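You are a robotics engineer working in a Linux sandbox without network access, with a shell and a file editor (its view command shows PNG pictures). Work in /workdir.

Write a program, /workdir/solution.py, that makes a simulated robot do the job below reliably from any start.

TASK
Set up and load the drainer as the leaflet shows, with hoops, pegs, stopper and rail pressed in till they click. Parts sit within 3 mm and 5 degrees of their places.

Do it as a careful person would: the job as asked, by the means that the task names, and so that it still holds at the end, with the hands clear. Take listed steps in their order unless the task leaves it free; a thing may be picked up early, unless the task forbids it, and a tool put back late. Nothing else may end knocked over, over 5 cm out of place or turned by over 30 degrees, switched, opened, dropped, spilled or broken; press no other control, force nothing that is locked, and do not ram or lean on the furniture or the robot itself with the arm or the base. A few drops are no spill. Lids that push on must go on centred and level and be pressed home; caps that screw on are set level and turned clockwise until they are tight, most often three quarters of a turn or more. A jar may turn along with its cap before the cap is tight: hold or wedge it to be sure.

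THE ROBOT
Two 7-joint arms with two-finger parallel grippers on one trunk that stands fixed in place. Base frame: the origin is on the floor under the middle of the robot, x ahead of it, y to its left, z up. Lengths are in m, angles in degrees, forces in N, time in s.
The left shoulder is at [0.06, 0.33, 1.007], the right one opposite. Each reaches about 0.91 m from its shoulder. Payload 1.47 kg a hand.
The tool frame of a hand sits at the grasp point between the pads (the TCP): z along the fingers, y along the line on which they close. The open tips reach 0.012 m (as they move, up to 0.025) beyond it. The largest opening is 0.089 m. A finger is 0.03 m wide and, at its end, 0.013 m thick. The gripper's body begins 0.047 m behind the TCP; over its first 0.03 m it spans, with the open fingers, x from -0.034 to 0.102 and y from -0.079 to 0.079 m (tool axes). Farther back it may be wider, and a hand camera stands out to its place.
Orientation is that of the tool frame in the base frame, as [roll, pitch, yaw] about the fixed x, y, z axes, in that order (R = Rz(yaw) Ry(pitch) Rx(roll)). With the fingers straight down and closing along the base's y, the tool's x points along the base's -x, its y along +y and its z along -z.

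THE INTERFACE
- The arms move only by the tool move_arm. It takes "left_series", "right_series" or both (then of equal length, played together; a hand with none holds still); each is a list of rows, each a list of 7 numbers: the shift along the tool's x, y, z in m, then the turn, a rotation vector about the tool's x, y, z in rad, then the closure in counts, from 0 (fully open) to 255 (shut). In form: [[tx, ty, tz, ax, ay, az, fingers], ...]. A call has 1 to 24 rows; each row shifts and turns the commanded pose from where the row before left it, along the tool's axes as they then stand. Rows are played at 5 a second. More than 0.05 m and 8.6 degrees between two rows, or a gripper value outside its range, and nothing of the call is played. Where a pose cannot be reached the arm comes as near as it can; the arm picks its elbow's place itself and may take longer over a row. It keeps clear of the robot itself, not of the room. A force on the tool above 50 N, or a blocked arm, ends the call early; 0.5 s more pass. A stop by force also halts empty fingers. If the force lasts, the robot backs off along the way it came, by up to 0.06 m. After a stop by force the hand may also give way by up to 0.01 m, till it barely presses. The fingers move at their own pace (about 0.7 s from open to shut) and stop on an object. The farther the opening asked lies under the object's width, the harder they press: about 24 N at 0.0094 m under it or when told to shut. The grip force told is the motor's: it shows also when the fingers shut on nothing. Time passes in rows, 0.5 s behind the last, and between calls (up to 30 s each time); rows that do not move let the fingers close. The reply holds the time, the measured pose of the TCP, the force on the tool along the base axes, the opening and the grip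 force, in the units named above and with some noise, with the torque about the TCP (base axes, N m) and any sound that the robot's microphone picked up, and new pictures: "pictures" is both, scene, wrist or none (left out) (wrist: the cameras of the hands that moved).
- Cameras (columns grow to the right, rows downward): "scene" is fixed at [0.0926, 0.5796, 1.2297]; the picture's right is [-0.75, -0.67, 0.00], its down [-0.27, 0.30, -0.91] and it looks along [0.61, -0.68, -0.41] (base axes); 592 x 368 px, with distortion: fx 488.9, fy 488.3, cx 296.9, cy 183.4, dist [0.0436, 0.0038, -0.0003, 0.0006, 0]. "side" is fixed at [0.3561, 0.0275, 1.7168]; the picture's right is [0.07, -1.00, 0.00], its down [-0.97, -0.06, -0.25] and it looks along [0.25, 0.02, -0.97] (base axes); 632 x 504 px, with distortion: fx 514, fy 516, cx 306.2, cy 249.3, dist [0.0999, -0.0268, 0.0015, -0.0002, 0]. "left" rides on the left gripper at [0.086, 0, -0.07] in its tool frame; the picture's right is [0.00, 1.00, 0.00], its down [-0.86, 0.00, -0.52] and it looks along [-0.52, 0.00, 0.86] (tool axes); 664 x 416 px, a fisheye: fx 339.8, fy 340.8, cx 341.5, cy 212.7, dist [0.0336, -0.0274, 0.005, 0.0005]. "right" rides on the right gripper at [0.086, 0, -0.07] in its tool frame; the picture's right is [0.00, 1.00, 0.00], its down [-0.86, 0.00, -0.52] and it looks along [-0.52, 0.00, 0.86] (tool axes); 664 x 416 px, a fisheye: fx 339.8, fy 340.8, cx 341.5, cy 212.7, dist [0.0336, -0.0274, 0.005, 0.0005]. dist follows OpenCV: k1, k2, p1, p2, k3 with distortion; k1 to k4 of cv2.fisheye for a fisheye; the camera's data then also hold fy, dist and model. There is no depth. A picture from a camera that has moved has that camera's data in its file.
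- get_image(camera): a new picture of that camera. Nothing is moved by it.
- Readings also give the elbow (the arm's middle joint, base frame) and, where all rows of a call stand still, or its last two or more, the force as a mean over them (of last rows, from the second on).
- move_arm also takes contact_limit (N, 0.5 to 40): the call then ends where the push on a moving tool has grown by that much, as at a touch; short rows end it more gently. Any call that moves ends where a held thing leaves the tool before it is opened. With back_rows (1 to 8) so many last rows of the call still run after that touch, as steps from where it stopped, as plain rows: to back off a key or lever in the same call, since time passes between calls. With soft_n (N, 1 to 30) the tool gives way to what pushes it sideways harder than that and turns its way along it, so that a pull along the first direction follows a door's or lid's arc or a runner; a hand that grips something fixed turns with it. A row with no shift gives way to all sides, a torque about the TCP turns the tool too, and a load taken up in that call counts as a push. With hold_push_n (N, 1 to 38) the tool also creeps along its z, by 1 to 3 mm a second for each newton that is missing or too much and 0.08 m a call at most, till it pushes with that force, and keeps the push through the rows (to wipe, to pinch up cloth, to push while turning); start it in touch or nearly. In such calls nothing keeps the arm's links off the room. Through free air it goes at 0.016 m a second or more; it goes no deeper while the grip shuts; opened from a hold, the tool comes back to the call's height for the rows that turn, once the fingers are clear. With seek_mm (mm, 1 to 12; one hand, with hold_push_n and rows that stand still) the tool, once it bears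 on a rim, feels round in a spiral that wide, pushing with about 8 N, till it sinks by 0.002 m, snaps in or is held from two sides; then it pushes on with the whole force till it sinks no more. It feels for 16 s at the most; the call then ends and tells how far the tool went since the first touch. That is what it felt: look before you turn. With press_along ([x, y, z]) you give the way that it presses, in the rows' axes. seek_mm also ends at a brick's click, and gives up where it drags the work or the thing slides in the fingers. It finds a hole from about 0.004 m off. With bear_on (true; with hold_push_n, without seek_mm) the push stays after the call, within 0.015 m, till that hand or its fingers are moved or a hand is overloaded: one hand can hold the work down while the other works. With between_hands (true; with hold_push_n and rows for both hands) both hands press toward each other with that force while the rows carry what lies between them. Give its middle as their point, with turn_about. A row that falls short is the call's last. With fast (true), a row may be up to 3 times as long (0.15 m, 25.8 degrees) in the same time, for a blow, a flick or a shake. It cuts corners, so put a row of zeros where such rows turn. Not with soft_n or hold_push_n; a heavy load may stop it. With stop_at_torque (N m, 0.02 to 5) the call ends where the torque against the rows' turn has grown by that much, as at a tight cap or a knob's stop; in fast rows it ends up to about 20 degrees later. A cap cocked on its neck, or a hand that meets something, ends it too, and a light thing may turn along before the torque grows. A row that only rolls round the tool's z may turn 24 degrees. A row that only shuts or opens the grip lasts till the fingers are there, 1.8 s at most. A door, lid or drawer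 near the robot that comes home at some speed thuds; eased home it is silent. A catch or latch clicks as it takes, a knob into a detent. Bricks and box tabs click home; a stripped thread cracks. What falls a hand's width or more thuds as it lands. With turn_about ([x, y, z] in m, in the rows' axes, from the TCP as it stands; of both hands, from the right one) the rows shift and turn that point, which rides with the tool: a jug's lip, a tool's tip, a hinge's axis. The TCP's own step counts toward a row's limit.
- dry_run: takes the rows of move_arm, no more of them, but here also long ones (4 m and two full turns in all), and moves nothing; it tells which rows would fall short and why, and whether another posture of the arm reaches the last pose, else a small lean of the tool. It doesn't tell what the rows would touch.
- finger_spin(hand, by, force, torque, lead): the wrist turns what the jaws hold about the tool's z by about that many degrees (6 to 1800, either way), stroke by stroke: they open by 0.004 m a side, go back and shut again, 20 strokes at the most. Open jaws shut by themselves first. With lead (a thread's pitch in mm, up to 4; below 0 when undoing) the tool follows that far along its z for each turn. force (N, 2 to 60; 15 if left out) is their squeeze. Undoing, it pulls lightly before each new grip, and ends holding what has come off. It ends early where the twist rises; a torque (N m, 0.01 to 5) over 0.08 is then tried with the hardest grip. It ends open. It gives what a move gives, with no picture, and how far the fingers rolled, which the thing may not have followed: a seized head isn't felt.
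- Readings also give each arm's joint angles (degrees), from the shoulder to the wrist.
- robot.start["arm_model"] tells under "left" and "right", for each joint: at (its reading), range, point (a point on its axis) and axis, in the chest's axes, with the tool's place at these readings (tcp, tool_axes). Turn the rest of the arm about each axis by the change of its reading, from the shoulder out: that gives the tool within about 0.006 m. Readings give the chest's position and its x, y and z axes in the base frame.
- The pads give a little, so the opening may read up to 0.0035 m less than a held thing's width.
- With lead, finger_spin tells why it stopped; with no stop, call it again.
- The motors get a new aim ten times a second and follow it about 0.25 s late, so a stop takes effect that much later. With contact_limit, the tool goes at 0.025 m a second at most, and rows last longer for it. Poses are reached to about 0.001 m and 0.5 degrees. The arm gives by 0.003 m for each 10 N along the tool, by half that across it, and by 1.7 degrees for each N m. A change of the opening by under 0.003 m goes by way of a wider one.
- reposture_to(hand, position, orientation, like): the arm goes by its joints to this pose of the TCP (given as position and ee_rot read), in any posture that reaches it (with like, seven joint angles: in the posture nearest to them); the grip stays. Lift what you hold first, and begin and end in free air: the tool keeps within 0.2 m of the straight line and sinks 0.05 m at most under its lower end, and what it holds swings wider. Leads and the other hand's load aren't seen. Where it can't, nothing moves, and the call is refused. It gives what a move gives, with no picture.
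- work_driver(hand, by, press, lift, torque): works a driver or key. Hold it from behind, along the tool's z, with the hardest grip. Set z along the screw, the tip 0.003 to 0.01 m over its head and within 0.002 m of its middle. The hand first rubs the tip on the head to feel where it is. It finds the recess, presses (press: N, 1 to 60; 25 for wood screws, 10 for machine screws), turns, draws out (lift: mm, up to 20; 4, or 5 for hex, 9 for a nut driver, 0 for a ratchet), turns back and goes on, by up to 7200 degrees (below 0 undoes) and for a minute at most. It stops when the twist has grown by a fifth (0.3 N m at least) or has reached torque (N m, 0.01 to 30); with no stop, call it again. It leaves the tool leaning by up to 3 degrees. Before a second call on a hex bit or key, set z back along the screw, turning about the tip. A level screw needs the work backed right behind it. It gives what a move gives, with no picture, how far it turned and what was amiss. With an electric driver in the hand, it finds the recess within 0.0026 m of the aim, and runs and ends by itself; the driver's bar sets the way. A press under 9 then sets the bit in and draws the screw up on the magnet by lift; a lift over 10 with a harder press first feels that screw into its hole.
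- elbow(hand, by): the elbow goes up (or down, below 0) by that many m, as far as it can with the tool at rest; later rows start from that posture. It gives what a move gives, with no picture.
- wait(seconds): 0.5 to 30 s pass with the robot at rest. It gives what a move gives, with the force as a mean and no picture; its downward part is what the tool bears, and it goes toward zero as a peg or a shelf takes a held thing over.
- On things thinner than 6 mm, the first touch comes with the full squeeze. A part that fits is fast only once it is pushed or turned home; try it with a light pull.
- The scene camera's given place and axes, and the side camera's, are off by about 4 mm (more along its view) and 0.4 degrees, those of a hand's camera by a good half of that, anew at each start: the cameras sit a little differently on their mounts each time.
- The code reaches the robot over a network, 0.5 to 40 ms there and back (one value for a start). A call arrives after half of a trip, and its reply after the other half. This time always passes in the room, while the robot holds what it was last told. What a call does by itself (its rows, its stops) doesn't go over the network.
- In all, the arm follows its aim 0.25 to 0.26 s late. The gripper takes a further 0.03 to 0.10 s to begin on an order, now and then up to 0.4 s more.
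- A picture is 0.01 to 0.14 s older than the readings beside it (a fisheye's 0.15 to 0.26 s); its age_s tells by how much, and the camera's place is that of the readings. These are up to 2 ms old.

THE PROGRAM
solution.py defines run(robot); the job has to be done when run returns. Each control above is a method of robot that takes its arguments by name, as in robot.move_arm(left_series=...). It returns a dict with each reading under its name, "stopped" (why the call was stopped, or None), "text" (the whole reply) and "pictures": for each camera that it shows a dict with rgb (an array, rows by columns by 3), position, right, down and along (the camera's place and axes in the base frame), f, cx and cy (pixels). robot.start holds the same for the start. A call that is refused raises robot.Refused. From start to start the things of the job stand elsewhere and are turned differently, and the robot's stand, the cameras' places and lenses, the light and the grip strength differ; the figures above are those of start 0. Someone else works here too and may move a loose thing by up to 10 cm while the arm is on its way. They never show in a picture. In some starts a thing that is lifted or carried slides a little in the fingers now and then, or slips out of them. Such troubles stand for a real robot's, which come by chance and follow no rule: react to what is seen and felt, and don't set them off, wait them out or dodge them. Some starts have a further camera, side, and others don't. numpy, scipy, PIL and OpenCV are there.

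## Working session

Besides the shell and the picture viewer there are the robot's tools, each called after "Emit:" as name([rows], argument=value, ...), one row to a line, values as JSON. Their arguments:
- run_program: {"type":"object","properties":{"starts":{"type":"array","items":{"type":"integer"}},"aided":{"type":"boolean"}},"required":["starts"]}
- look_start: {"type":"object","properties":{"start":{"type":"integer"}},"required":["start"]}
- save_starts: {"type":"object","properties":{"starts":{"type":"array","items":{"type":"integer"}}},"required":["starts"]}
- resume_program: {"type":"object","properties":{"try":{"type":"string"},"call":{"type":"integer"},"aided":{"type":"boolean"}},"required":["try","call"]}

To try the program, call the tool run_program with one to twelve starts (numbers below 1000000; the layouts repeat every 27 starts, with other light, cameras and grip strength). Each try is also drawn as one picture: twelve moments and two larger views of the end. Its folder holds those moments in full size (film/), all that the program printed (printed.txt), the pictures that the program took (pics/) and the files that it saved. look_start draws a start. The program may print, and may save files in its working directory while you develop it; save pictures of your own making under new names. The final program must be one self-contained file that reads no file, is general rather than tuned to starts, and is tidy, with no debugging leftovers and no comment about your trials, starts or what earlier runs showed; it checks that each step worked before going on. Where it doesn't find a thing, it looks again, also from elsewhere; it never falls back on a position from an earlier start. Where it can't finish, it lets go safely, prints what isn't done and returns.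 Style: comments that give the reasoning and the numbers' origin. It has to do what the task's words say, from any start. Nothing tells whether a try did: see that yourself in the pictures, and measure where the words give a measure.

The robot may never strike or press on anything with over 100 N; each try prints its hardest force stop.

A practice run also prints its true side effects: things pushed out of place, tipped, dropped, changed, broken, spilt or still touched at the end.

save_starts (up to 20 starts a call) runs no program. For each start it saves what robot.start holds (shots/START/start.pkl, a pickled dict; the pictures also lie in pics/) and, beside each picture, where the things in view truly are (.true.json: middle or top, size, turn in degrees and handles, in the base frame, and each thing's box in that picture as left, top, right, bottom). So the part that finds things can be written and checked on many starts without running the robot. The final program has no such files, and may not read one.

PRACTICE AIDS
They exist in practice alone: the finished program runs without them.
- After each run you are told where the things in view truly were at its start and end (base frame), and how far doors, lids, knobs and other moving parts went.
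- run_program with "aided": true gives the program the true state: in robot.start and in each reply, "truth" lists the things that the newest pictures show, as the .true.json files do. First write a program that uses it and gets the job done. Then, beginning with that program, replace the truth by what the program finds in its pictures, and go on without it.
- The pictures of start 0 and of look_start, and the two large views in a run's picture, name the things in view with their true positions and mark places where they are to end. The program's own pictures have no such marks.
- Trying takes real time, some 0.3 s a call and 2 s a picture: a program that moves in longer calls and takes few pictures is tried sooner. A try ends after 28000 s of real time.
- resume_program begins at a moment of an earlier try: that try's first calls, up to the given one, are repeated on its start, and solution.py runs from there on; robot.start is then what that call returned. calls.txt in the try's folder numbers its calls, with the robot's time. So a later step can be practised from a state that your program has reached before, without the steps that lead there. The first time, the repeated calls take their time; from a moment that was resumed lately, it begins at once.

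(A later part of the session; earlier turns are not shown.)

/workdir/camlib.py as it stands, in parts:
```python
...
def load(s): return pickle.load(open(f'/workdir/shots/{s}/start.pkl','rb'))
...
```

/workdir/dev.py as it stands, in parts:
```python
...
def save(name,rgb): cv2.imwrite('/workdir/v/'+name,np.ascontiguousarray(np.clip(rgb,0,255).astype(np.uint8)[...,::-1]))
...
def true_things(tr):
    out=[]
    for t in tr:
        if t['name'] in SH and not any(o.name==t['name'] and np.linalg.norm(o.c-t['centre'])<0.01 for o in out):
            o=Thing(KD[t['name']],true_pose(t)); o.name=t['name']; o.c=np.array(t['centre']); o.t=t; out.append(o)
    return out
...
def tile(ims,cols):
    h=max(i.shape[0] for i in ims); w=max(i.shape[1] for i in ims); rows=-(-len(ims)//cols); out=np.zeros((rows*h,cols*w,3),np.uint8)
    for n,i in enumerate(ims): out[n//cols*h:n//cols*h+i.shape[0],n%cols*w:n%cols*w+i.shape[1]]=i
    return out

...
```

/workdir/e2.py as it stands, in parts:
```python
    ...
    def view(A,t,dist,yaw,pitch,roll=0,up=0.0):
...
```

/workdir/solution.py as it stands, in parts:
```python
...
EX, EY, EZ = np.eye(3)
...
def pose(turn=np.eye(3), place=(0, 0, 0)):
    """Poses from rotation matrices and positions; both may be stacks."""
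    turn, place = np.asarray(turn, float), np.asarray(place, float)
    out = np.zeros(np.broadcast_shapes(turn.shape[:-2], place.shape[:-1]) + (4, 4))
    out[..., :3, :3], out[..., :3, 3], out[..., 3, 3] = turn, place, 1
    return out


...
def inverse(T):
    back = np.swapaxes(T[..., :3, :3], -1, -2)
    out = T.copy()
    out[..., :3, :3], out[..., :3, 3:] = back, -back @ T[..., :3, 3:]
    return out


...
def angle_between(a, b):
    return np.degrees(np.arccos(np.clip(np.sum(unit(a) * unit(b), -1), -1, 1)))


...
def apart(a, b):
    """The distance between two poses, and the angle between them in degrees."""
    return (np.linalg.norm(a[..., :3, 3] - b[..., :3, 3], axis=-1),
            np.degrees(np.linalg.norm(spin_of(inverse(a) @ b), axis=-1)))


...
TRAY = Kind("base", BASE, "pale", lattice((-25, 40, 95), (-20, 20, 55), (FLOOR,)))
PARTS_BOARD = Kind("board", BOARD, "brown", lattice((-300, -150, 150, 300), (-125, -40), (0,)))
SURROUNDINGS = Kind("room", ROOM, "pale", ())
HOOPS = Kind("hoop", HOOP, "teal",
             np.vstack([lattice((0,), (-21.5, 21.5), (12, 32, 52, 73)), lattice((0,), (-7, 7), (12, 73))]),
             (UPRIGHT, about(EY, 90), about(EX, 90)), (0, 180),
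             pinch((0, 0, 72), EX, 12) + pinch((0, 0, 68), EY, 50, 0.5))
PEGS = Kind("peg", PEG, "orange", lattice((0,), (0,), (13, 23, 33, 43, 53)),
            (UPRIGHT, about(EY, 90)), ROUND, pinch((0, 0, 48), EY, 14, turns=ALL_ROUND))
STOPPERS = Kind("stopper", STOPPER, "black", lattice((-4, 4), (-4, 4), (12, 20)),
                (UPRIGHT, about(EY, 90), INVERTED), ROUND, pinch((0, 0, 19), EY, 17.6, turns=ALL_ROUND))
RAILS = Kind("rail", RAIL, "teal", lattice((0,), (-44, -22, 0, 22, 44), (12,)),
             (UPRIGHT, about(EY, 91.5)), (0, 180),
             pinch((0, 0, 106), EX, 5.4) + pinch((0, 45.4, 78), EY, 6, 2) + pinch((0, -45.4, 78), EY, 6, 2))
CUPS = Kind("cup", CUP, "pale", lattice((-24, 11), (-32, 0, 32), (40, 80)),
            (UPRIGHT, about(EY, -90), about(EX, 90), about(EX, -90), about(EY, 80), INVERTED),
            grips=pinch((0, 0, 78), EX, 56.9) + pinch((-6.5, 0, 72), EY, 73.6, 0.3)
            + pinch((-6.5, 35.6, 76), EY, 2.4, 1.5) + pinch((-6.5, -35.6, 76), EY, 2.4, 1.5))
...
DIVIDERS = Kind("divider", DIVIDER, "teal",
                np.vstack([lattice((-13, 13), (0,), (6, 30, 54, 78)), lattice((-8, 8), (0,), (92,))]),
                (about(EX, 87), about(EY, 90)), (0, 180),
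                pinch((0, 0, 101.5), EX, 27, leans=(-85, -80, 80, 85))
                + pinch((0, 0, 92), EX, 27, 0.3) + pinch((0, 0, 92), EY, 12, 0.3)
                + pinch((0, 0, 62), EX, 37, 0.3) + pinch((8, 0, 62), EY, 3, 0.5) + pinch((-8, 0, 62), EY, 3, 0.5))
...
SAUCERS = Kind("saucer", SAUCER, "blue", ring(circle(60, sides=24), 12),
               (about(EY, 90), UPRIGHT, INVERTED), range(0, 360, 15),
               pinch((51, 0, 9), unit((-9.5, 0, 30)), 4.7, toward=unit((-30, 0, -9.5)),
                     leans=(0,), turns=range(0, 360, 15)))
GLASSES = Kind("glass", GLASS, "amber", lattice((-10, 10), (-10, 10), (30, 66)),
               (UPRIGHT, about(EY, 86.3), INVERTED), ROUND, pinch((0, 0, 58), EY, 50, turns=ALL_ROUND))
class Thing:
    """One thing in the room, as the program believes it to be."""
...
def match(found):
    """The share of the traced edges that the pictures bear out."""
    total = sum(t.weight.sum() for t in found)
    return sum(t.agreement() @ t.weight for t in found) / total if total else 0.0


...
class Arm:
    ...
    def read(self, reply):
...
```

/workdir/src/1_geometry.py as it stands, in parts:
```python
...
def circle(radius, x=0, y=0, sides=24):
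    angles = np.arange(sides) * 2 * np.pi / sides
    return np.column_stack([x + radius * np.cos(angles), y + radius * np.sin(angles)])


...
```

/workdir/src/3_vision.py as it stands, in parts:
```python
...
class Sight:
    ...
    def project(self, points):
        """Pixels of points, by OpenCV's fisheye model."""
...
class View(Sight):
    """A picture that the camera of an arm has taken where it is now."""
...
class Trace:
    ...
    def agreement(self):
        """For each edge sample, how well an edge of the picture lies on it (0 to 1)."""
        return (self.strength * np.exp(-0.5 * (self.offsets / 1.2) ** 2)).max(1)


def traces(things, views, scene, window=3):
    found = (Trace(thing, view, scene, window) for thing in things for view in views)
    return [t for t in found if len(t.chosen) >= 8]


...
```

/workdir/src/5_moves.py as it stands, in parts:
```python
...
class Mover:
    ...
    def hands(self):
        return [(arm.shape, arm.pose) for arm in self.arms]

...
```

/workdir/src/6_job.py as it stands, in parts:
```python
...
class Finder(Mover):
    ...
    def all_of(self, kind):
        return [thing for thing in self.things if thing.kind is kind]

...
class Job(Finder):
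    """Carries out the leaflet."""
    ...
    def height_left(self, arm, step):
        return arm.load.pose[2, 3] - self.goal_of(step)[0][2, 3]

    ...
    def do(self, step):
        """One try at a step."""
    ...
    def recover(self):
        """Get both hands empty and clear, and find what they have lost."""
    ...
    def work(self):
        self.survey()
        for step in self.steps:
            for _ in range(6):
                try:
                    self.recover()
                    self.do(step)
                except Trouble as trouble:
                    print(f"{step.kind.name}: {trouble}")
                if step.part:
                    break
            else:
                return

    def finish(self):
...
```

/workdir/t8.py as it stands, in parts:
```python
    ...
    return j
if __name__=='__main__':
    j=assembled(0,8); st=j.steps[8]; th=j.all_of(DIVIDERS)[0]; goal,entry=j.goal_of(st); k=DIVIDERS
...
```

```bash
cd /workdir && cat > dbg.py <<'EOF'


# ======== development harness (not part of the final program)
import pickle, time, traceback, os
np.set_printoptions(precision=2, suppress=True, linewidth=220)
LOG = open('log.txt', 'w', buffering=1)
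def log(*a): print(*a, file=LOG)
KINDS = {k.name: k for k in (TRAY, PARTS_BOARD, SURROUNDINGS, HOOPS, PEGS, STOPPERS, RAILS, CUPS, DIVIDERS, SAUCERS, GLASSES)}
TRUE = {'drainer base': 'base', 'saucer hoop': 'hoop', 'orange peg': 'peg', 'black drain stopper': 'stopper', 'steel rail': 'rail',
        'hooked cutlery cup': 'cup', 'cup divider': 'divider', 'saucer': 'saucer', 'amber tea glass': 'glass'}
class Spy:
    def __init__(s, robot):
        s.r, s.start, s.Refused, s.n, s.t, s.truth, s.last = robot, robot.start, robot.Refused, 0, 0, None, None
    def __getattr__(s, name):
        def call(**kw):
            s.n += 1
            try: r = getattr(s.r, name)(**kw)
            except s.Refused as e:
                log('  #%d %s REFUSED %s' % (s.n, name, e)); raise
            s.t = r.get('time_s', s.t); s.last = r
            if r.get('pictures'): s.truth = r.get('truth')
            h = kw.get('hand') or ('left' if 'left_series' in kw else 'right')
            opt = {k: (np.round(v, 2).tolist()) for k, v in kw.items() if k in ('contact_limit', 'hold_push_n', 'seek_mm', 'soft_n')}
            log('  #%d t%.0f %s %s n%d %s p%s F%s w%.1f %s %s' % (s.n, s.t, name[:4], h[0], len(kw.get(h + '_series', ())), opt or '', (np.array(r[h + '_position']) * 1e3).round(1),
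                np.array(r[h + '_contact_force']), r[h + '_gripper_width'] * 1e3, r['stopped'] or '', ' '.join(l for l in r['text'].splitlines() if l.startswith(('heard', 'note', 'seek')))))
            return r
        return call
def err(job, thing):
    T = [t for t in (job.robot.truth or []) if TRUE.get(t['name']) == thing.kind.name]
    if not T: return ''
    t = min(T, key=lambda t: np.linalg.norm(thing.middle - t['centre']))
    return 'err%s tilt %.1f/%s' % (((thing.middle - t['centre']) * 1e3).round(1), angle_between(thing.pose[:3, 2], EZ), t.get('tilt', 0))
def state(job):
    ix = lambda t: job.things.index(t) if t in job.things else None
    return dict(n=job.robot.n, things=[(t.kind.name, t.pose) for t in job.things], room=[t.pose for t in job.room],
                holders=[(ix(a), ix(b)) for a, b in job.holders.items()], parts=[ix(s.part) for s in job.steps],
                arms=[dict(mount=a.mount, closure=a.closure, load=ix(a.load), hold=a.hold, gripped=getattr(a, 'gripped', 0), pose=a.pose, joints=a.joints, width=a.width) for a in job.arms])
def restore(job, S):
    job.things = [Thing(KINDS[k], p) for k, p in S['things']]; job.room = [Thing(SURROUNDINGS, p) for p in S['room']]
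    get = lambda i: None if i is None else job.things[i]
    job.board = (job.all_of(PARTS_BOARD) or [None])[0]; job.holders = {get(a): get(b) for a, b in S['holders'] if a is not None and b is not None}
    for s, i in zip(job.steps, S['parts']): s.part = get(i)
    for a, d in zip(job.arms, S['arms']): a.__dict__.update(d); a.load = get(d['load'])
def wrap(cls, name, before=None, after=None):
    old = getattr(cls, name)
    def new(s, *a, **k):
        if before: before(s, *a)
        t0 = time.process_time(); r = old(s, *a, **k)
        if after: after(s, r, time.process_time() - t0, *a)
        return r
    setattr(cls, name, new)
def _look(job, views, dt, *arms):
    pickle.dump(dict(state=state(job), truth=job.robot.truth, views=[(v.arm.side, cv2.imencode('.png', job.robot.last['pictures'][v.arm.side]['rgb'])[1]) for v in views]),
                open('look%03d.pkl' % job.robot.n, 'wb'))
wrap(Mover, 'look', after=_look)
_fit = fit
def fit(doubts, views, scene, window=10, arms=()):
    first = {t: t.middle for t in doubts}; R = {t: t.pose for t in doubts}; found = _fit(doubts, views, scene, window, arms)
    if VERBOSE[0]:
        for t in doubts: log('      fit %s w%d match %.2f n%s moved %s %.1fdeg %s' % (t.kind.name, window, match(found), [round(f.weight.sum()) for f in found], ((t.middle - first[t]) * 1e3).round(1), apart(R[t], t.pose)[1], err(JOB[0], t)))
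    return found
VERBOSE, JOB = [True], [None]
def quiet(*a): VERBOSE[0] = False
def loud(job, r, dt, *a):
    VERBOSE[0] = True
    if isinstance(r, list):
        for t in r: log('   found', t.kind.name, (t.middle * 1e3).round(1), err(job, t), 'cpu %.1f' % dt)
        if not r: log('   no', a[0].name, 'cpu %.1f' % dt)
wrap(Finder, 'identify', quiet, loud)
def _do(job, step):
    pickle.dump(state(job), open('state%03d.pkl' % job.robot.n, 'wb')); log('== step', job.steps.index(step), step.kind.name, 'call', job.robot.n, 't%.0f' % job.robot.t)
wrap(Job, 'do', _do)
wrap(Job, 'fetch', lambda job, thing, g: log('   fetch %s %s cost %.1f w%.0f+%.0f z%s x%s' % (thing.kind.name, g.arm.side, g.cost, g.width * 1e3, g.spare * 1e3, (thing.pose @ inverse(g.hold))[:3, 2], (thing.pose @ inverse(g.hold))[:3, 0])))
wrap(Job, 'lower', after=lambda job, r, dt, arm, step, *a: log('   lower', r, 'left %.1f' % (job.height_left(arm, step) * 1e3)))
wrap(Job, 'press', after=lambda job, r, dt, *a: log('   press', r))
_print = print
def print(*a, **k):
    _print(*a, **k)
    if 'file' not in k: _print('>>', *a, file=LOG)
_run = run
_init = Job.__init__
def _new_init(job, robot):
    JOB[0] = job
    if RESUME:
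        now = robot.start; robot.start = pickle.load(open(RESUME[0] + '/start.pkl', 'rb')); _init(job, robot)
        S = pickle.load(open(RESUME[0] + '/state%03d.pkl' % RESUME[1], 'rb')); restore(job, S); robot.n = S['n']
        for a in job.arms: a.read(now)
        job.survey = lambda: None
    else: _init(job, robot)
    pickle.dump(robot.start, open('start.pkl', 'wb'))
Job.__init__ = _new_init
def run(robot):
    try: _run(Spy(robot))
    except Exception:
        log(traceback.format_exc()); raise
    log('cpu %.0f' % time.process_time())
EOF
cat > mk.py <<'EOF'
import sys,glob
src=''.join(open(f).read() for f in sorted(glob.glob('/workdir/src/[0-9]_*.py')))
if len(sys.argv)>1 and sys.argv[1]=='final': pass
else:
    src+=open('/workdir/dbg.py').read()
    src+='\nRESUME=%r\n'%((('/workdir/runs/'+sys.argv[1],int(sys.argv[2])) if len(sys.argv)>2 else None),)
compile(src,'s','exec'); open('/workdir/solution.py','w').write(src)
EOF
python3 - <<'EOF'
p='/workdir/src/6_job.py'; s=open(p).read()
s=s.replace('''            for _ in range(6):
                try:
                    self.recover()
                    self.do(step)
                except Trouble as trouble:
                    print(f"{step.kind.name}: {trouble}")
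                if step.part:
                    break
            else:
                return
''','''            for _ in range(3):
                try:
                    if not step.part:
                        self.recover()
                        self.do(step)
                except Trouble as trouble:
                    print(f"{step.kind.name}: {trouble}")
            if not step.part:
                return
''')
open(p,'w').write(s)
EOF
python3 mk.py
```

```text
(no output)
```

Emit:
run_program(starts=[0,1,3,5], aided=true)

```text
start 0: the program ran to its end; ended at 191 s after 84 calls; force stops 0; side effects: none; picture: runs/012_start0/film.png
truly, at the start (base frame, m): drainer base middle [0.701, -0.005, 0.767], turned -90.0 degrees; hooked cutlery cup middle [0.711, -0.283, 0.796], turned 17.0 degrees; cup divider middle [0.593, -0.141, 0.756], turned 25.0 degrees; saucer middle [0.716, 0.191, 0.813], turned -90.0 degrees; saucer middle [0.716, 0.256, 0.813], turned -90.0 degrees; amber tea glass middle [0.571, 0.185, 0.788], turned -90.0 degrees; amber tea glass middle [0.571, 0.275, 0.788], turned -90.0 degrees; saucer hoop middle [0.561, 0.105, 0.791], turned -90.0 degrees; saucer hoop middle [0.561, 0.06, 0.791], turned -90.0 degrees; saucer hoop middle [0.561, 0.015, 0.791], turned -90.0 degrees; orange peg middle [0.561, -0.035, 0.781], turned -90.0 degrees; orange peg middle [0.561, -0.08, 0.781], turned -90.0 degrees; black drain stopper middle [0.607, -0.322, 0.764], turned 60.0 degrees; steel rail middle [0.711, -0.19, 0.812], turned -90.0 degrees
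truly, at the end (base frame, m): drainer base middle [0.702, -0.004, 0.767], turned -90.0 degrees; hooked cutlery cup middle [0.711, -0.283, 0.796], turned 17.0 degrees; cup divider middle [0.593, -0.141, 0.756], turned 25.0 degrees; saucer middle [0.716, 0.191, 0.813], turned -90.0 degrees; saucer middle [0.716, 0.256, 0.813], turned -90.0 degrees; amber tea glass middle [0.571, 0.185, 0.788], turned -90.0 degrees; amber tea glass middle [0.571, 0.275, 0.788], turned -90.0 degrees; saucer hoop middle [0.561, 0.105, 0.791], turned -90.0 degrees; saucer hoop middle [0.561, 0.06, 0.791], turned -90.0 degrees; saucer hoop middle [0.702, 0.106, 0.799], turned -91.0 degrees; orange peg middle [0.561, -0.035, 0.781], turned -90.0 degrees; orange peg middle [0.561, -0.08, 0.781], turned -90.0 degrees; black drain stopper middle [0.607, -0.322, 0.764], turned 60.0 degrees; steel rail middle [0.711, -0.19, 0.812], turned -90.0 degrees; red checked tea towel middle [0.69, 0.488, 0.759]; yellow dish cloth middle [0.746, -0.464, 0.762]
hoop: the hoop is 4.9 mm and 1 degrees off its place
hoop: the hoop is 5.3 mm and 1 degrees off its place
hoop: the hoop is 6.7 mm and 1 degrees off its place
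Not done: hoop, hoop, hoop, peg, peg, stopper, rail, cup, divider, saucer, saucer, glass, glass

start 1: the program ran to its end; ended at 581 s after 286 calls; force stops 0; side effects: none; picture: runs/012_start1/film.png
truly, at the start (base frame, m): drainer base middle [0.701, -0.105, 0.767], turned -90.0 degrees; hooked cutlery cup middle [0.745, -0.389, 0.796], turned 143.0 degrees; cup divider middle [0.566, -0.303, 0.756], turned 86.0 degrees; saucer middle [0.716, 0.091, 0.813], turned -90.0 degrees; saucer middle [0.716, 0.156, 0.813], turned -90.0 degrees; amber tea glass middle [0.571, 0.085, 0.788], turned -90.0 degrees; amber tea glass middle [0.571, 0.175, 0.788], turned -90.0 degrees; saucer hoop middle [0.561, 0.005, 0.791], turned -90.0 degrees; saucer hoop middle [0.561, -0.04, 0.791], turned -90.0 degrees; saucer hoop middle [0.561, -0.085, 0.791], turned -90.0 degrees; orange peg middle [0.561, -0.135, 0.781], turned -90.0 degrees; orange peg middle [0.561, -0.18, 0.781], turned -90.0 degrees; black drain stopper middle [0.615, -0.371, 0.764], turned 114.0 degrees; steel rail middle [0.711, -0.29, 0.812], turned -90.0 degrees; brown parts board middle [0.656, -0.105, 0.778], turned -90.0 degrees
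truly, at the end (base frame, m): drainer base middle [0.702, -0.104, 0.767], turned -90.0 degrees; hooked cutlery cup middle [0.745, -0.389, 0.796], turned 143.0 degrees; cup divider middle [0.566, -0.303, 0.756], turned 86.0 degrees; saucer middle [0.716, 0.091, 0.813], turned -90.0 degrees; saucer middle [0.716, 0.156, 0.813], turned -90.0 degrees; amber tea glass middle [0.571, 0.085, 0.788], turned -90.0 degrees; amber tea glass middle [0.571, 0.175, 0.788], turned -90.0 degrees; saucer hoop middle [0.702, -0.024, 0.799], turned -90.0 degrees; saucer hoop middle [0.702, -0.054, 0.799], turned -90.0 degrees; saucer hoop middle [0.702, 0.006, 0.799], turned -91.0 degrees; orange peg middle [0.737, -0.112, 0.789], turned -91.0 degrees; orange peg middle [0.667, -0.112, 0.789], turned -90.0 degrees; black drain stopper middle [0.583, -0.242, 0.764], turned 146.0 degrees; steel rail middle [0.711, -0.29, 0.812], turned -90.0 degrees; red checked tea towel middle [0.69, 0.388, 0.759]
hoop: in place, 1.6 mm and 1.0 degrees off
hoop: in place, 2.6 mm and 1.4 degrees off
hoop: the hoop will not go into its place
hoop: in place, 1.9 mm and 0.8 degrees off
peg: in place, 2.0 mm and 0.5 degrees off
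peg: in place, 2.9 mm and 0.7 degrees off
stopper: the stopper has shifted
stopper: the stopper will not go into its place
stopper: the stopper has shifted
Not done: stopper, rail, cup, divider, saucer, saucer, glass, glass

start 3: the program ran to its end; ended at 959 s after 429 calls; force stops 0; side effects: drainer rail on the floor; picture: runs/012_start3/film.png
truly, at the start (base frame, m): drainer base middle [0.701, 0.045, 0.767], turned -90.0 degrees; hooked cutlery cup middle [0.75, -0.234, 0.796], turned 151.0 degrees; cup divider middle [0.646, -0.191, 0.756], turned 21.0 degrees; saucer middle [0.716, 0.241, 0.813], turned -90.0 degrees; saucer middle [0.716, 0.306, 0.813], turned -90.0 degrees; amber tea glass middle [0.571, 0.235, 0.788], turned -90.0 degrees; amber tea glass middle [0.571, 0.325, 0.788], turned -90.0 degrees; saucer hoop middle [0.561, 0.155, 0.791], turned -90.0 degrees; saucer hoop middle [0.561, 0.11, 0.791], turned -90.0 degrees; saucer hoop middle [0.561, 0.065, 0.791], turned -90.0 degrees; orange peg middle [0.561, 0.015, 0.781], turned -90.0 degrees; orange peg middle [0.561, -0.03, 0.781], turned -90.0 degrees; black drain stopper middle [0.604, -0.193, 0.764], turned 18.0 degrees; steel rail middle [0.711, -0.14, 0.812], turned -90.0 degrees; brown parts board middle [0.656, 0.045, 0.778], turned -90.0 degrees
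truly, at the end (base frame, m): drainer base middle [0.701, 0.046, 0.767], turned -90.0 degrees; hooked cutlery cup middle [0.75, -0.234, 0.796], turned 151.0 degrees; cup divider middle [0.646, -0.191, 0.756], turned 21.0 degrees; saucer middle [0.716, 0.241, 0.813], turned -90.0 degrees; saucer middle [0.716, 0.306, 0.813], turned -90.0 degrees; amber tea glass middle [0.571, 0.235, 0.788], turned -90.0 degrees; amber tea glass middle [0.571, 0.325, 0.788], turned -90.0 degrees; saucer hoop middle [0.702, 0.096, 0.799], turned -90.0 degrees; saucer hoop middle [0.702, 0.126, 0.799], turned -89.0 degrees; saucer hoop middle [0.702, 0.156, 0.799], turned -90.0 degrees; orange peg middle [0.666, 0.038, 0.789], turned -90.0 degrees; orange peg middle [0.736, 0.038, 0.789], turned -89.0 degrees; black drain stopper middle [0.649, -0.029, 0.772], turned 17.0 degrees; steel rail middle [-0.171, -0.268, 0.06], turned -48.0 degrees; red checked tea towel middle [0.69, 0.538, 0.759]; yellow dish cloth middle [0.746, -0.414, 0.762]
hoop: the hoop is 3.4 mm and 2 degrees off its place
hoop: in place, 2.2 mm and 1.3 degrees off
hoop: in place, 2.6 mm and 0.7 degrees off
hoop: the hoop is 4.0 mm and 1 degrees off its place
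hoop: in place, 2.9 mm and 0.8 degrees off
peg: in place, 0.5 mm and 0.8 degrees off
peg: in place, 0.5 mm and 0.1 degrees off
stopper: in place, 1.5 mm and 0.8 degrees off
rail: the rail will not go into its place
rail: the rail will not go into its place
rail: the rail was not where it had been
Not done: rail, cup, divider, saucer, saucer, glass, glass

start 5: the program ran to its end; ended at 217 s after 98 calls; force stops 0; side effects: none; picture: runs/012_start5/film.png
truly, at the start (base frame, m): drainer base middle [0.701, -0.055, 0.767], turned -90.0 degrees; hooked cutlery cup middle [0.623, -0.302, 0.796], turned -175.0 degrees; cup divider middle [0.544, -0.328, 0.756], turned 55.0 degrees; saucer middle [0.716, 0.141, 0.813], turned -90.0 degrees; saucer middle [0.716, 0.206, 0.813], turned -90.0 degrees; amber tea glass middle [0.571, 0.135, 0.788], turned -90.0 degrees; amber tea glass middle [0.571, 0.225, 0.788], turned -90.0 degrees; saucer hoop middle [0.561, 0.055, 0.791], turned -90.0 degrees; saucer hoop middle [0.561, 0.01, 0.791], turned -90.0 degrees; saucer hoop middle [0.561, -0.035, 0.791], turned -90.0 degrees; orange peg middle [0.561, -0.085, 0.781], turned -90.0 degrees; orange peg middle [0.561, -0.13, 0.781], turned -90.0 degrees; black drain stopper middle [0.773, -0.294, 0.764], turned -155.0 degrees; steel rail middle [0.711, -0.24, 0.812], turned -90.0 degrees; brown parts board middle [0.656, -0.055, 0.778], turned -90.0 degrees; yellow dish cloth middle [0.746, -0.514, 0.762]
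truly, at the end (base frame, m): drainer base middle [0.701, -0.055, 0.767], turned -90.0 degrees; hooked cutlery cup middle [0.623, -0.302, 0.796], turned -175.0 degrees; cup divider middle [0.544, -0.328, 0.756], turned 55.0 degrees; saucer middle [0.716, 0.141, 0.813], turned -90.0 degrees; saucer middle [0.716, 0.206, 0.813], turned -90.0 degrees; amber tea glass middle [0.571, 0.135, 0.788], turned -90.0 degrees; amber tea glass middle [0.571, 0.225, 0.788], turned -90.0 degrees; saucer hoop middle [0.561, 0.055, 0.791], turned -90.0 degrees; saucer hoop middle [0.561, 0.01, 0.791], turned -90.0 degrees; saucer hoop middle [0.701, 0.055, 0.799], turned -91.0 degrees; orange peg middle [0.561, -0.085, 0.781], turned -90.0 degrees; orange peg middle [0.561, -0.13, 0.781], turned -90.0 degrees; black drain stopper middle [0.773, -0.294, 0.764], turned -155.0 degrees; steel rail middle [0.711, -0.24, 0.812], turned -90.0 degrees; red checked tea towel middle [0.69, 0.438, 0.759]; yellow dish cloth middle [0.746, -0.514, 0.762]
hoop: the hoop is 4.4 mm and 2 degrees off its place
hoop: the hoop is 5.0 mm and 1 degrees off its place
hoop: the hoop is 5.2 mm and 2 degrees off its place
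Not done: hoop, hoop, hoop, peg, peg, stopper, rail, cup, divider, saucer, saucer, glass, glass
```

```bash
cd /workdir; cut -c1-200 runs/012_start0/log.txt | head -110
```

```text
  #1 t2 move l n8  p[ 421.1  421.5 1051.2] F[ 0.7 -0.9 -0.3] w88.8  
  #2 t4 repo l n0  p[ 503.6  145.7 1046.9] F[-0.5  0.1  0.7] w88.8  
  #3 t7 move l n9  p[596.9 108.5 959.6] F[-0.2 -1.2 -1.4] w88.8  
  #4 t8 move l n1  p[596.9 108.4 960. ] F[-0.5  0.4  0.8] w88.8  
  #5 t11 move l n16  p[708.2  64.1 953.1] F[ 0.6 -0.4  0.3] w88.8  
  #6 t12 move l n1  p[708.1  64.3 951.9] F[ 0.2 -0.6 -0.1] w88.8  
  #7 t15 move l n13  p[ 417.3  418.5 1052.2] F[ 0.  -0.1  0. ] w88.8  
  #8 t18 repo l n0  p[ 537.4  277.2 1047. ] F[ 0.4  0.6 -0.5] w88.8  
  #9 t21 move l n11  p[732.4 256.6 948.1] F[ 0.1 -0.1 -0.6] w88.8  
  #10 t21 move l n1  p[732.3 256.7 948.7] F[ 0.2  0.6 -0.3] w88.8  
  #11 t25 move l n13  p[595.2 316.9 969.1] F[-0.7 -0.9 -1. ] w88.8  
  #12 t25 move l n1  p[595.3 316.9 969.1] F[ 0.  -0.9  0.3] w88.8  
  #13 t27 move r n7  p[ 420.6 -420.2 1049.2] F[-0.4  0.   0.4] w89.1  
  #14 t30 repo r n0  p[ 503.3 -144.4 1046.7] F[0.6 0.2 0.6] w89.1  
  #15 t32 move r n9  p[ 594.5 -107.2  963. ] F[0.1 0.1 0.6] w89.1  
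  #16 t33 move r n1  p[ 594.7 -107.   962.4] F[ 0.  -0.3  0.1] w89.1  
  #17 t36 move r n16  p[711.  -64.1 953.6] F[0.6 0.2 0.1] w89.1  
  #18 t37 move r n1  p[710.9 -64.2 952.8] F[ 0.1  0.2 -0.4] w89.1  
  #19 t41 move r n13  p[ 419.4 -419.  1049.8] F[ 0.2  0.  -0.9] w89.1  
  #20 t44 repo r n0  p[ 537.2 -278.7 1046.8] F[-0.5 -0.7  0.2] w89.1  
  #21 t47 move r n11  p[ 730.1 -258.9  948.4] F[-0.6  0.   0.2] w89.1  
  #22 t48 move r n1  p[ 730.3 -259.1  948.8] F[-0.4 -0.3 -0.5] w89.1  
  #23 t51 move r n13  p[ 596.4 -317.   968. ] F[ 0.  -0.5  0.1] w89.1  
  #24 t52 move r n1  p[ 596.6 -317.   968. ] F[ 0.   0.  -0.1] w89.1  
      fit base w14 match 0.65 n[177, 203, 157, 59, 176, 199, 155, 59] moved [ 0.6  0.5 -0.2] 1.1deg err[-0.4  0.5 -2.2] tilt 1.0/0
      fit base w12 match 0.82 n[77, 82, 178, 206, 156, 54, 175, 195, 155, 50] moved [ 0.7 -0.8  3.1] 0.8deg err[ 0.2 -0.3  0.8] tilt 0.3/0
      fit base w5 match 0.82 n[77, 82, 178, 206, 156, 54, 175, 195, 154, 50] moved [-0. -0.  0.] 0.1deg err[ 0.2 -0.3  0.9] tilt 0.3/0
      fit board w14 match 0.58 n[124, 97, 151, 126, 150, 86, 115, 69] moved [-8.7 -5.5 -0.1] 0.1deg 
      fit board w14 match 0.38 n[95, 81, 151, 130, 135, 75, 95, 48] moved [ 1.3 -2.5 -0.1] 0.0deg 
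      fit board w14 match 0.33 n[100, 76, 171, 141, 124, 90, 83, 39] moved [ 1.4  0.3 -0. ] 2.0deg 
   found saucer [715.9 255.5 813.1] err[-0.1 -0.5  0.1] tilt 89.3/89 cpu 6.7
   found saucer [715.9 190.2 813.1] err[-0.1 -0.8  0.1] tilt 89.3/89 cpu 6.7
   found glass [570.3 185.  788.2] err[-0.7  0.   0.2] tilt 0.4/180 cpu 2.0
   found glass [570.7 275.5 788. ] err[-0.3  0.5  0. ] tilt 0.1/180 cpu 2.0
   found rail [ 711.  -190.3  812.9] err[ 0.  -0.3  0.9] tilt 0.1/0 cpu 3.7
   found hoop [560.8  14.8 791.8] err[-0.2 -0.2  0.8] tilt 0.2/0 cpu 2.8
   found hoop [561.3 104.8 791.1] err[ 0.3 -0.2  0.1] tilt 0.5/0 cpu 2.8
   found hoop [561.1  59.7 791. ] err[ 0.1 -0.3 -0. ] tilt 0.5/0 cpu 2.8
   found cup [ 711.9 -283.5  795.8] err[ 0.9 -0.5 -0.2] tilt 0.6/0 cpu 4.1
   found peg [560.7 -80.8 780.7] err[-0.3 -0.8 -0.3] tilt 1.4/0 cpu 1.7
   found peg [560.4 -35.8 780.9] err[-0.6 -0.8 -0.1] tilt 1.5/0 cpu 1.7
   found divider [ 592.7 -141.4  757.2] err[-0.3 -0.4  1.2] tilt 87.6/87 cpu 3.3
   found stopper [ 606.8 -322.4  763.8] err[-0.2 -0.4 -0.2] tilt 1.1/0 cpu 1.0
== step 0 hoop call 24 t52
   fetch hoop left cost 0.1 w12+12 z[ 0.17 -0.   -0.99] x[ 0.99 -0.    0.17]
  #25 t85 move l n14  p[556.9  14.9 905.1] F[ 0.5 -0.2 -0.9] w88.8  
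  #26 t87 move l n2  p[556.5  15.  904.5] F[-0.3 -0.8 -0.4] w24.4  
  #27 t88 move l n1  p[556.5  15.  904.6] F[-0.1 -0.1 -0.4] w24.4  
      fit hoop w10 match 0.84 n[15] moved [ 0.2  0.3 -0. ] 0.1deg err[0.  0.1 0.8] tilt 0.1/0
  #28 t90 move l n9 {'contact_limit': 4.0} p[553.7  14.4 863.6] F[-0.6 -0.1 -0.7] w24.4  
  #29 t92 move l n5 {'contact_limit': 4.0} p[558.7  16.9 841.2] F[-0.1 -0.7  0.5] w24.4  
  #30 t92 move l n1 {'contact_limit': 4.0} p[558.7  14.9 838.9] F[ 0.4 -0.3  1. ] w24.4  
  #31 t93 move l n1 {'contact_limit': 4.0} p[558.8  14.8 838. ] F[ 0.4 -0.6 -0.3] w24.4  
  #32 t94 move l n1 {'contact_limit': 4.0} p[558.7  15.3 836.9] F[-0.6  1.   0.2] w24.4  
  #33 t95 move l n2  p[558.6  15.3 837. ] F[0.2 0.2 0.3] w12.4  
  #34 t99 move l n15  p[699.3 104.8 874.2] F[ 0.4 -0.3 -1.2] w12.4  
  #35 t100 move l n1  p[699.4 104.8 874.5] F[0.5 0.  0.9] w12.4  
      fit hoop w10 match 0.83 n[15] moved [-0.7  0.3 -3.5] 0.6deg err[-1.1  0.2 -2.8] tilt 0.5/0
      fit base w10 match 0.86 n[229, 44] moved [0.6 0.4 0.3] 0.4deg err[0.8 0.1 1.1] tilt 0.6/0
  #36 t101 move l n2 {'contact_limit': 4.0} p[702.3 105.1 865.7] F[1.1 0.1 0.1] w12.4  
  #37 t102 move l n1 {'contact_limit': 4.0} p[701.4 106.  864.3] F[-0.1 -0.1  1. ] w12.4  
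  #38 t103 move l n1 {'contact_limit': 4.0} p[701.3 105.9 864.2] F[ 0.9 -0.4  0.6] w12.4  
  #39 t103 move l n1 {'contact_limit': 4.0} p[701.8 104.8 864.1] F[-0.3 -0.9 -0.1] w12.4  
  #40 t105 move l n11 {'contact_limit': 3} p[701.4 105.  856.8] F[0.  0.3 1.4] w12.4 stopped in row 5 (left hand): the force on the tool changed by as much as was asked; the commanded pose now lies on
   lower False left 7.8
  #41 t109 move l n5 {'hold_push_n': 20, 'seek_mm': 3} p[699.1 105.1 844.9] F[-5.6  1.6  2.3] w12.4 stopped in row 5 (left hand): it sank and bears again, or is held from two sides; the commanded pose
   press True
  #42 t111 move l n2  p[698.6 105.1 844.9] F[-0.3  0.7 -1.1] w19.9  
  #43 t112 move l n5  p[696.  105.1 913.8] F[-1.3  0.1 -0.5] w19.9  
  #44 t113 move l n1  p[696.3 105.4 914.2] F[ 0.7  0.7 -0.1] w19.9  
      fit base w10 match 0.87 n[218, 43] moved [ 0.1  0.  -0.4] 0.1deg err[0.9 0.2 0.7] tilt 0.7/0
      fit hoop w10 match 0.82 n[14] moved [-0.1  0.3 -0.9] 0.7deg err[-0.5  0.4 -4.3] tilt 0.8/0
>> hoop: the hoop is 4.9 mm and 1 degrees off its place
== step 0 hoop call 44 t113
   fetch hoop left cost 0.0 w12+12 z[ 0.19 -0.   -0.98] x[ 0.98 -0.01  0.19]
  #45 t121 move l n5  p[692.3 105.7 909.9] F[ 0.3 -0.3  0.5] w19.9  
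  #46 t122 move l n2  p[693.1 104.9 909.9] F[-0.1 -0.8 -0.2] w24.2  
  #47 t123 move l n1  p[693.  104.9 909.9] F[0.8 0.7 0.1] w24.2  
      fit hoop w10 match 0.74 n[14] moved [ 0.2 -0.1 -0.1] 0.2deg err[-0.3  0.3 -4.4] tilt 0.6/0
  #48 t125 move l n9 {'contact_limit': 4.0} p[693.9 105.2 865.4] F[ 0.   0.8 -0.2] w23.7  
  #49 t127 move l n5 {'contact_limit': 4.0} p[696.9 104.8 843.7] F[-0.1 -0.3  0.9] w23.9  
  #50 t128 move l n1 {'contact_limit': 4.0} p[697.8 105.7 841.3] F[ 0.5  0.1 -0.2] w23.9  
  #51 t128 move l n1 {'contact_limit': 4.0} p[698.  105.3 840.4] F[ 0.2 -0.4  0.1] w23.9  
  #52 t129 move l n2  p[698.  105.4 840.2] F[ 0.1 -1.1  0.4] w11.9  heard: pop
  #53 t131 move l n6  p[700.4 105.3 874.4] F[-0.2  0.9  0.3] w11.9  
  #54 t132 move l n1  p[700.5 105.3 873.7] F[-0.8 -0.7  0.4] w11.9  
      fit hoop w10 match 0.88 n[16] moved [-0.5  0.3  1.1] 0.3deg err[-1.3  0.5 -4. ] tilt 0.7/1
      fit base w10 match 0.86 n[225, 44] moved [0.2 0.2 0.2] 0.1deg err[1.1 0.4 0.9] tilt 0.6/0
  #55 t134 move l n3 {'contact_limit': 4.0} p[702.3 106.1 860.9] F[-0.7 -0.5 -0.1] w11.9  
  #56 t134 move l n1 {'contact_limit': 4.0} p[701.8 105.4 861. ] F[-0.3 -0.2  0.4] w11.9  
  #57 t135 move l n1 {'contact_limit': 4.0} p[701.1 106.2 859.3] F[-0.5  0.9 -0.4] w11.9  
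  #58 t136 move l n1 {'contact_limit': 4.0} p[700.8 106.2 858.8] F[-0.4 -0.7 -0.8] w11.9  
  #59 t137 move l n1 {'contact_limit': 4.0} p[700.9 104.7 858.9] F[ 0.3  0.2 -1.8] w11.9  
  #60 t137 move l n1 {'contact_limit': 4.0} p[701.6 105.6 859.6] F[-1.3 -0.2 -0.2] w11.9  
  #61 t139 move l n11 {'contact_limit': 3} p[700.9 104.8 851.6] F[-0.5  1.4  0.1] w11.9 stopped in row 6 (left hand): the force on the tool changed by as much as was asked; the commanded pose now lies
   lower False left 7.4
  #62 t143 move l n5 {'hold_push_n': 20, 'seek_mm': 3} p[700.5 105.1 840.3] F[-5.5  0.9  0.7] w11.9 stopped in row 5 (left hand): it sank and bears again, or is held from two sides; the commanded pose
   press True
  #63 t145 move l n2  p[700.3 105.4 840.2] F[ 0.3 -0.2  0.5] w18.6  
  #64 t146 move l n5  p[698.5 105.1 909.6] F[-0.1 -0.3 -0.2] w18.6  
  #65 t147 move l n1  p[698.7 105.2 909.5] F[-1.3  0.4 -0.1] w18.6  
      fit base w10 match 0.86 n[221, 42] moved [ 0.5  0.2 -0.3] 0.2deg err[0.6 0.6 0.6] tilt 0.7/0
      fit hoop w10 match 0.78 n[14] moved [-0.4  0.5 -1. ] 0.9deg err[-1.2  0.9 -4.4] tilt 0.7/0
>> hoop: the hoop is 5.3 mm and 1 degrees off its place
== step 0 hoop call 65 t147
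   fetch hoop left cost 0.0 w12+12 z[ 0.17  0.01 -0.99] x[0.99 0.   0.17]
  #66 t157 move l n5  p[694.6 105.1 910.6] F[-0.2  0.   1.2] w18.6  
  #67 t158 move l n2  p[694.6 105.1 910.5] F[ 0.  -0.1  0. ] w23.5  
  #68 t159 move l n1  p[694.6 105.1 910.5] F[0.1 1.2 0. ] w23.5  
      fit hoop w10 match 0.79 n[14] moved [-0.3  0.2 -0. ] 0.6deg err[-1.5  1.1 -4.4] tilt 0.7/0
```

```bash
cd /workdir && cat > rep.py <<'EOF'
from dev import *
np.set_printoptions(precision=2,suppress=True,linewidth=220)
KINDS = {k.name: k for k in (TRAY, PARTS_BOARD, SURROUNDINGS, HOOPS, PEGS, STOPPERS, RAILS, CUPS, DIVIDERS, SAUCERS, GLASSES)}
_d=open('/workdir/dbg.py').read(); exec(_d[_d.index('def restore'):_d.index('def wrap')])
class R0:
    class Refused(Exception): pass
def load(run,n,job=None):
    run=glob.glob('/workdir/runs/'+run+'*')[0] if not os.path.isdir('/workdir/runs/'+run) else '/workdir/runs/'+run
    if job is None:
        r=R0(); r.start=pickle.load(open(run+'/start.pkl','rb')); job=Job(r)
    f=run+'/look%03d.pkl'%n
    if not os.path.exists(f):
        restore(job,pickle.load(open(run+'/state%03d.pkl'%n,'rb'))); return job,[],None
    d=pickle.load(open(f,'rb')); restore(job,d['state'])
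    V=[]
    for side,png in d['views']:
        rgb=cv2.imdecode(png,1); v=View(rgb,job.arms[side=='right'],job.hands()); v.rgb=rgb; V.append(v)
    return job,V,d['truth']
def looks(run): return sorted(int(f.split('look')[-1][:-4]) for f in glob.glob('/workdir/runs/'+run+'/look*.pkl'))
def overlay(view,found,k=2,gain=1.0,crop=None):
    im=cv2.resize(np.clip(view.rgb*gain,0,255).astype(np.uint8),None,fx=k,fy=k,interpolation=cv2.INTER_CUBIC)
    for t in found:
        if t.view is not view: continue
        for p,a in zip(t.pixels,t.agreement()):
            q=np.round((p+0.5)*k-0.5).astype(int); cv2.circle(im,tuple(q),1 if k>=2 else 0,(0,255,0) if a>0.5 else (255,0,255),-1)
    if crop is not None:
        c=np.clip(view.project(crop[0]).astype(int),crop[1],(664-crop[1],416-crop[1])); im=im[(c[1]-crop[1])*k:(c[1]+crop[1])*k,(c[0]-crop[1])*k:(c[0]+crop[1])*k]
    return im
def truly(thing,truth):
    T=[t for t in true_things(truth or []) if t.kind is thing.kind]
    return min(T,key=lambda t:np.linalg.norm(t.middle-thing.middle)) if T else None
if __name__=='__main__':
    ims=[]
    for a in sys.argv[2:]:
        j,V,tr=load(sys.argv[1],int(a))
        F=traces([t for t in j.things if t is not j.board],V,j.things)
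        ims+=[overlay(v,F,1 if len(sys.argv)>4 else 2) for v in V]
    save('a.png',tile(ims,3 if len(sys.argv)>4 else 2))
EOF
export OMP_NUM_THREADS=1 OPENBLAS_NUM_THREADS=1; python3 - <<'EOF'
from rep import *
ims=[]
for n in (27,35,44):
    j,V,tr=load('012_start0',n); h=min(j.all_of(HOOPS),key=lambda t:np.linalg.norm(t.middle-j.arms[0].pose[:3,3]))
    print([t for t in tr if 'hoop' in t['name']][-1])
    h.pose=truly(h,tr).pose
    F=traces([h],V,j.things)
    ims+=[overlay(v,F,3,crop=(h.middle,100)) for v in V]
save('a.png',tile(ims,3))
EOF
```

```text
{'name': 'saucer hoop', 'centre': [0.561, 0.015, 0.791], 'size': [0.012, 0.05, 0.078], 'yaw': -90.0, 'tilt': 0, 'foot_top_z': [0.752, 0.83]}
{'name': 'saucer hoop', 'centre': [0.702, 0.105, 0.828], 'size': [0.012, 0.05, 0.078], 'yaw': -90.0, 'tilt': 0, 'foot_top_z': [0.789, 0.867]}
{'name': 'saucer hoop', 'centre': [0.701, 0.105, 0.799], 'size': [0.012, 0.05, 0.078], 'yaw': -90.0, 'tilt': 0, 'foot_top_z': [0.76, 0.838]}
```

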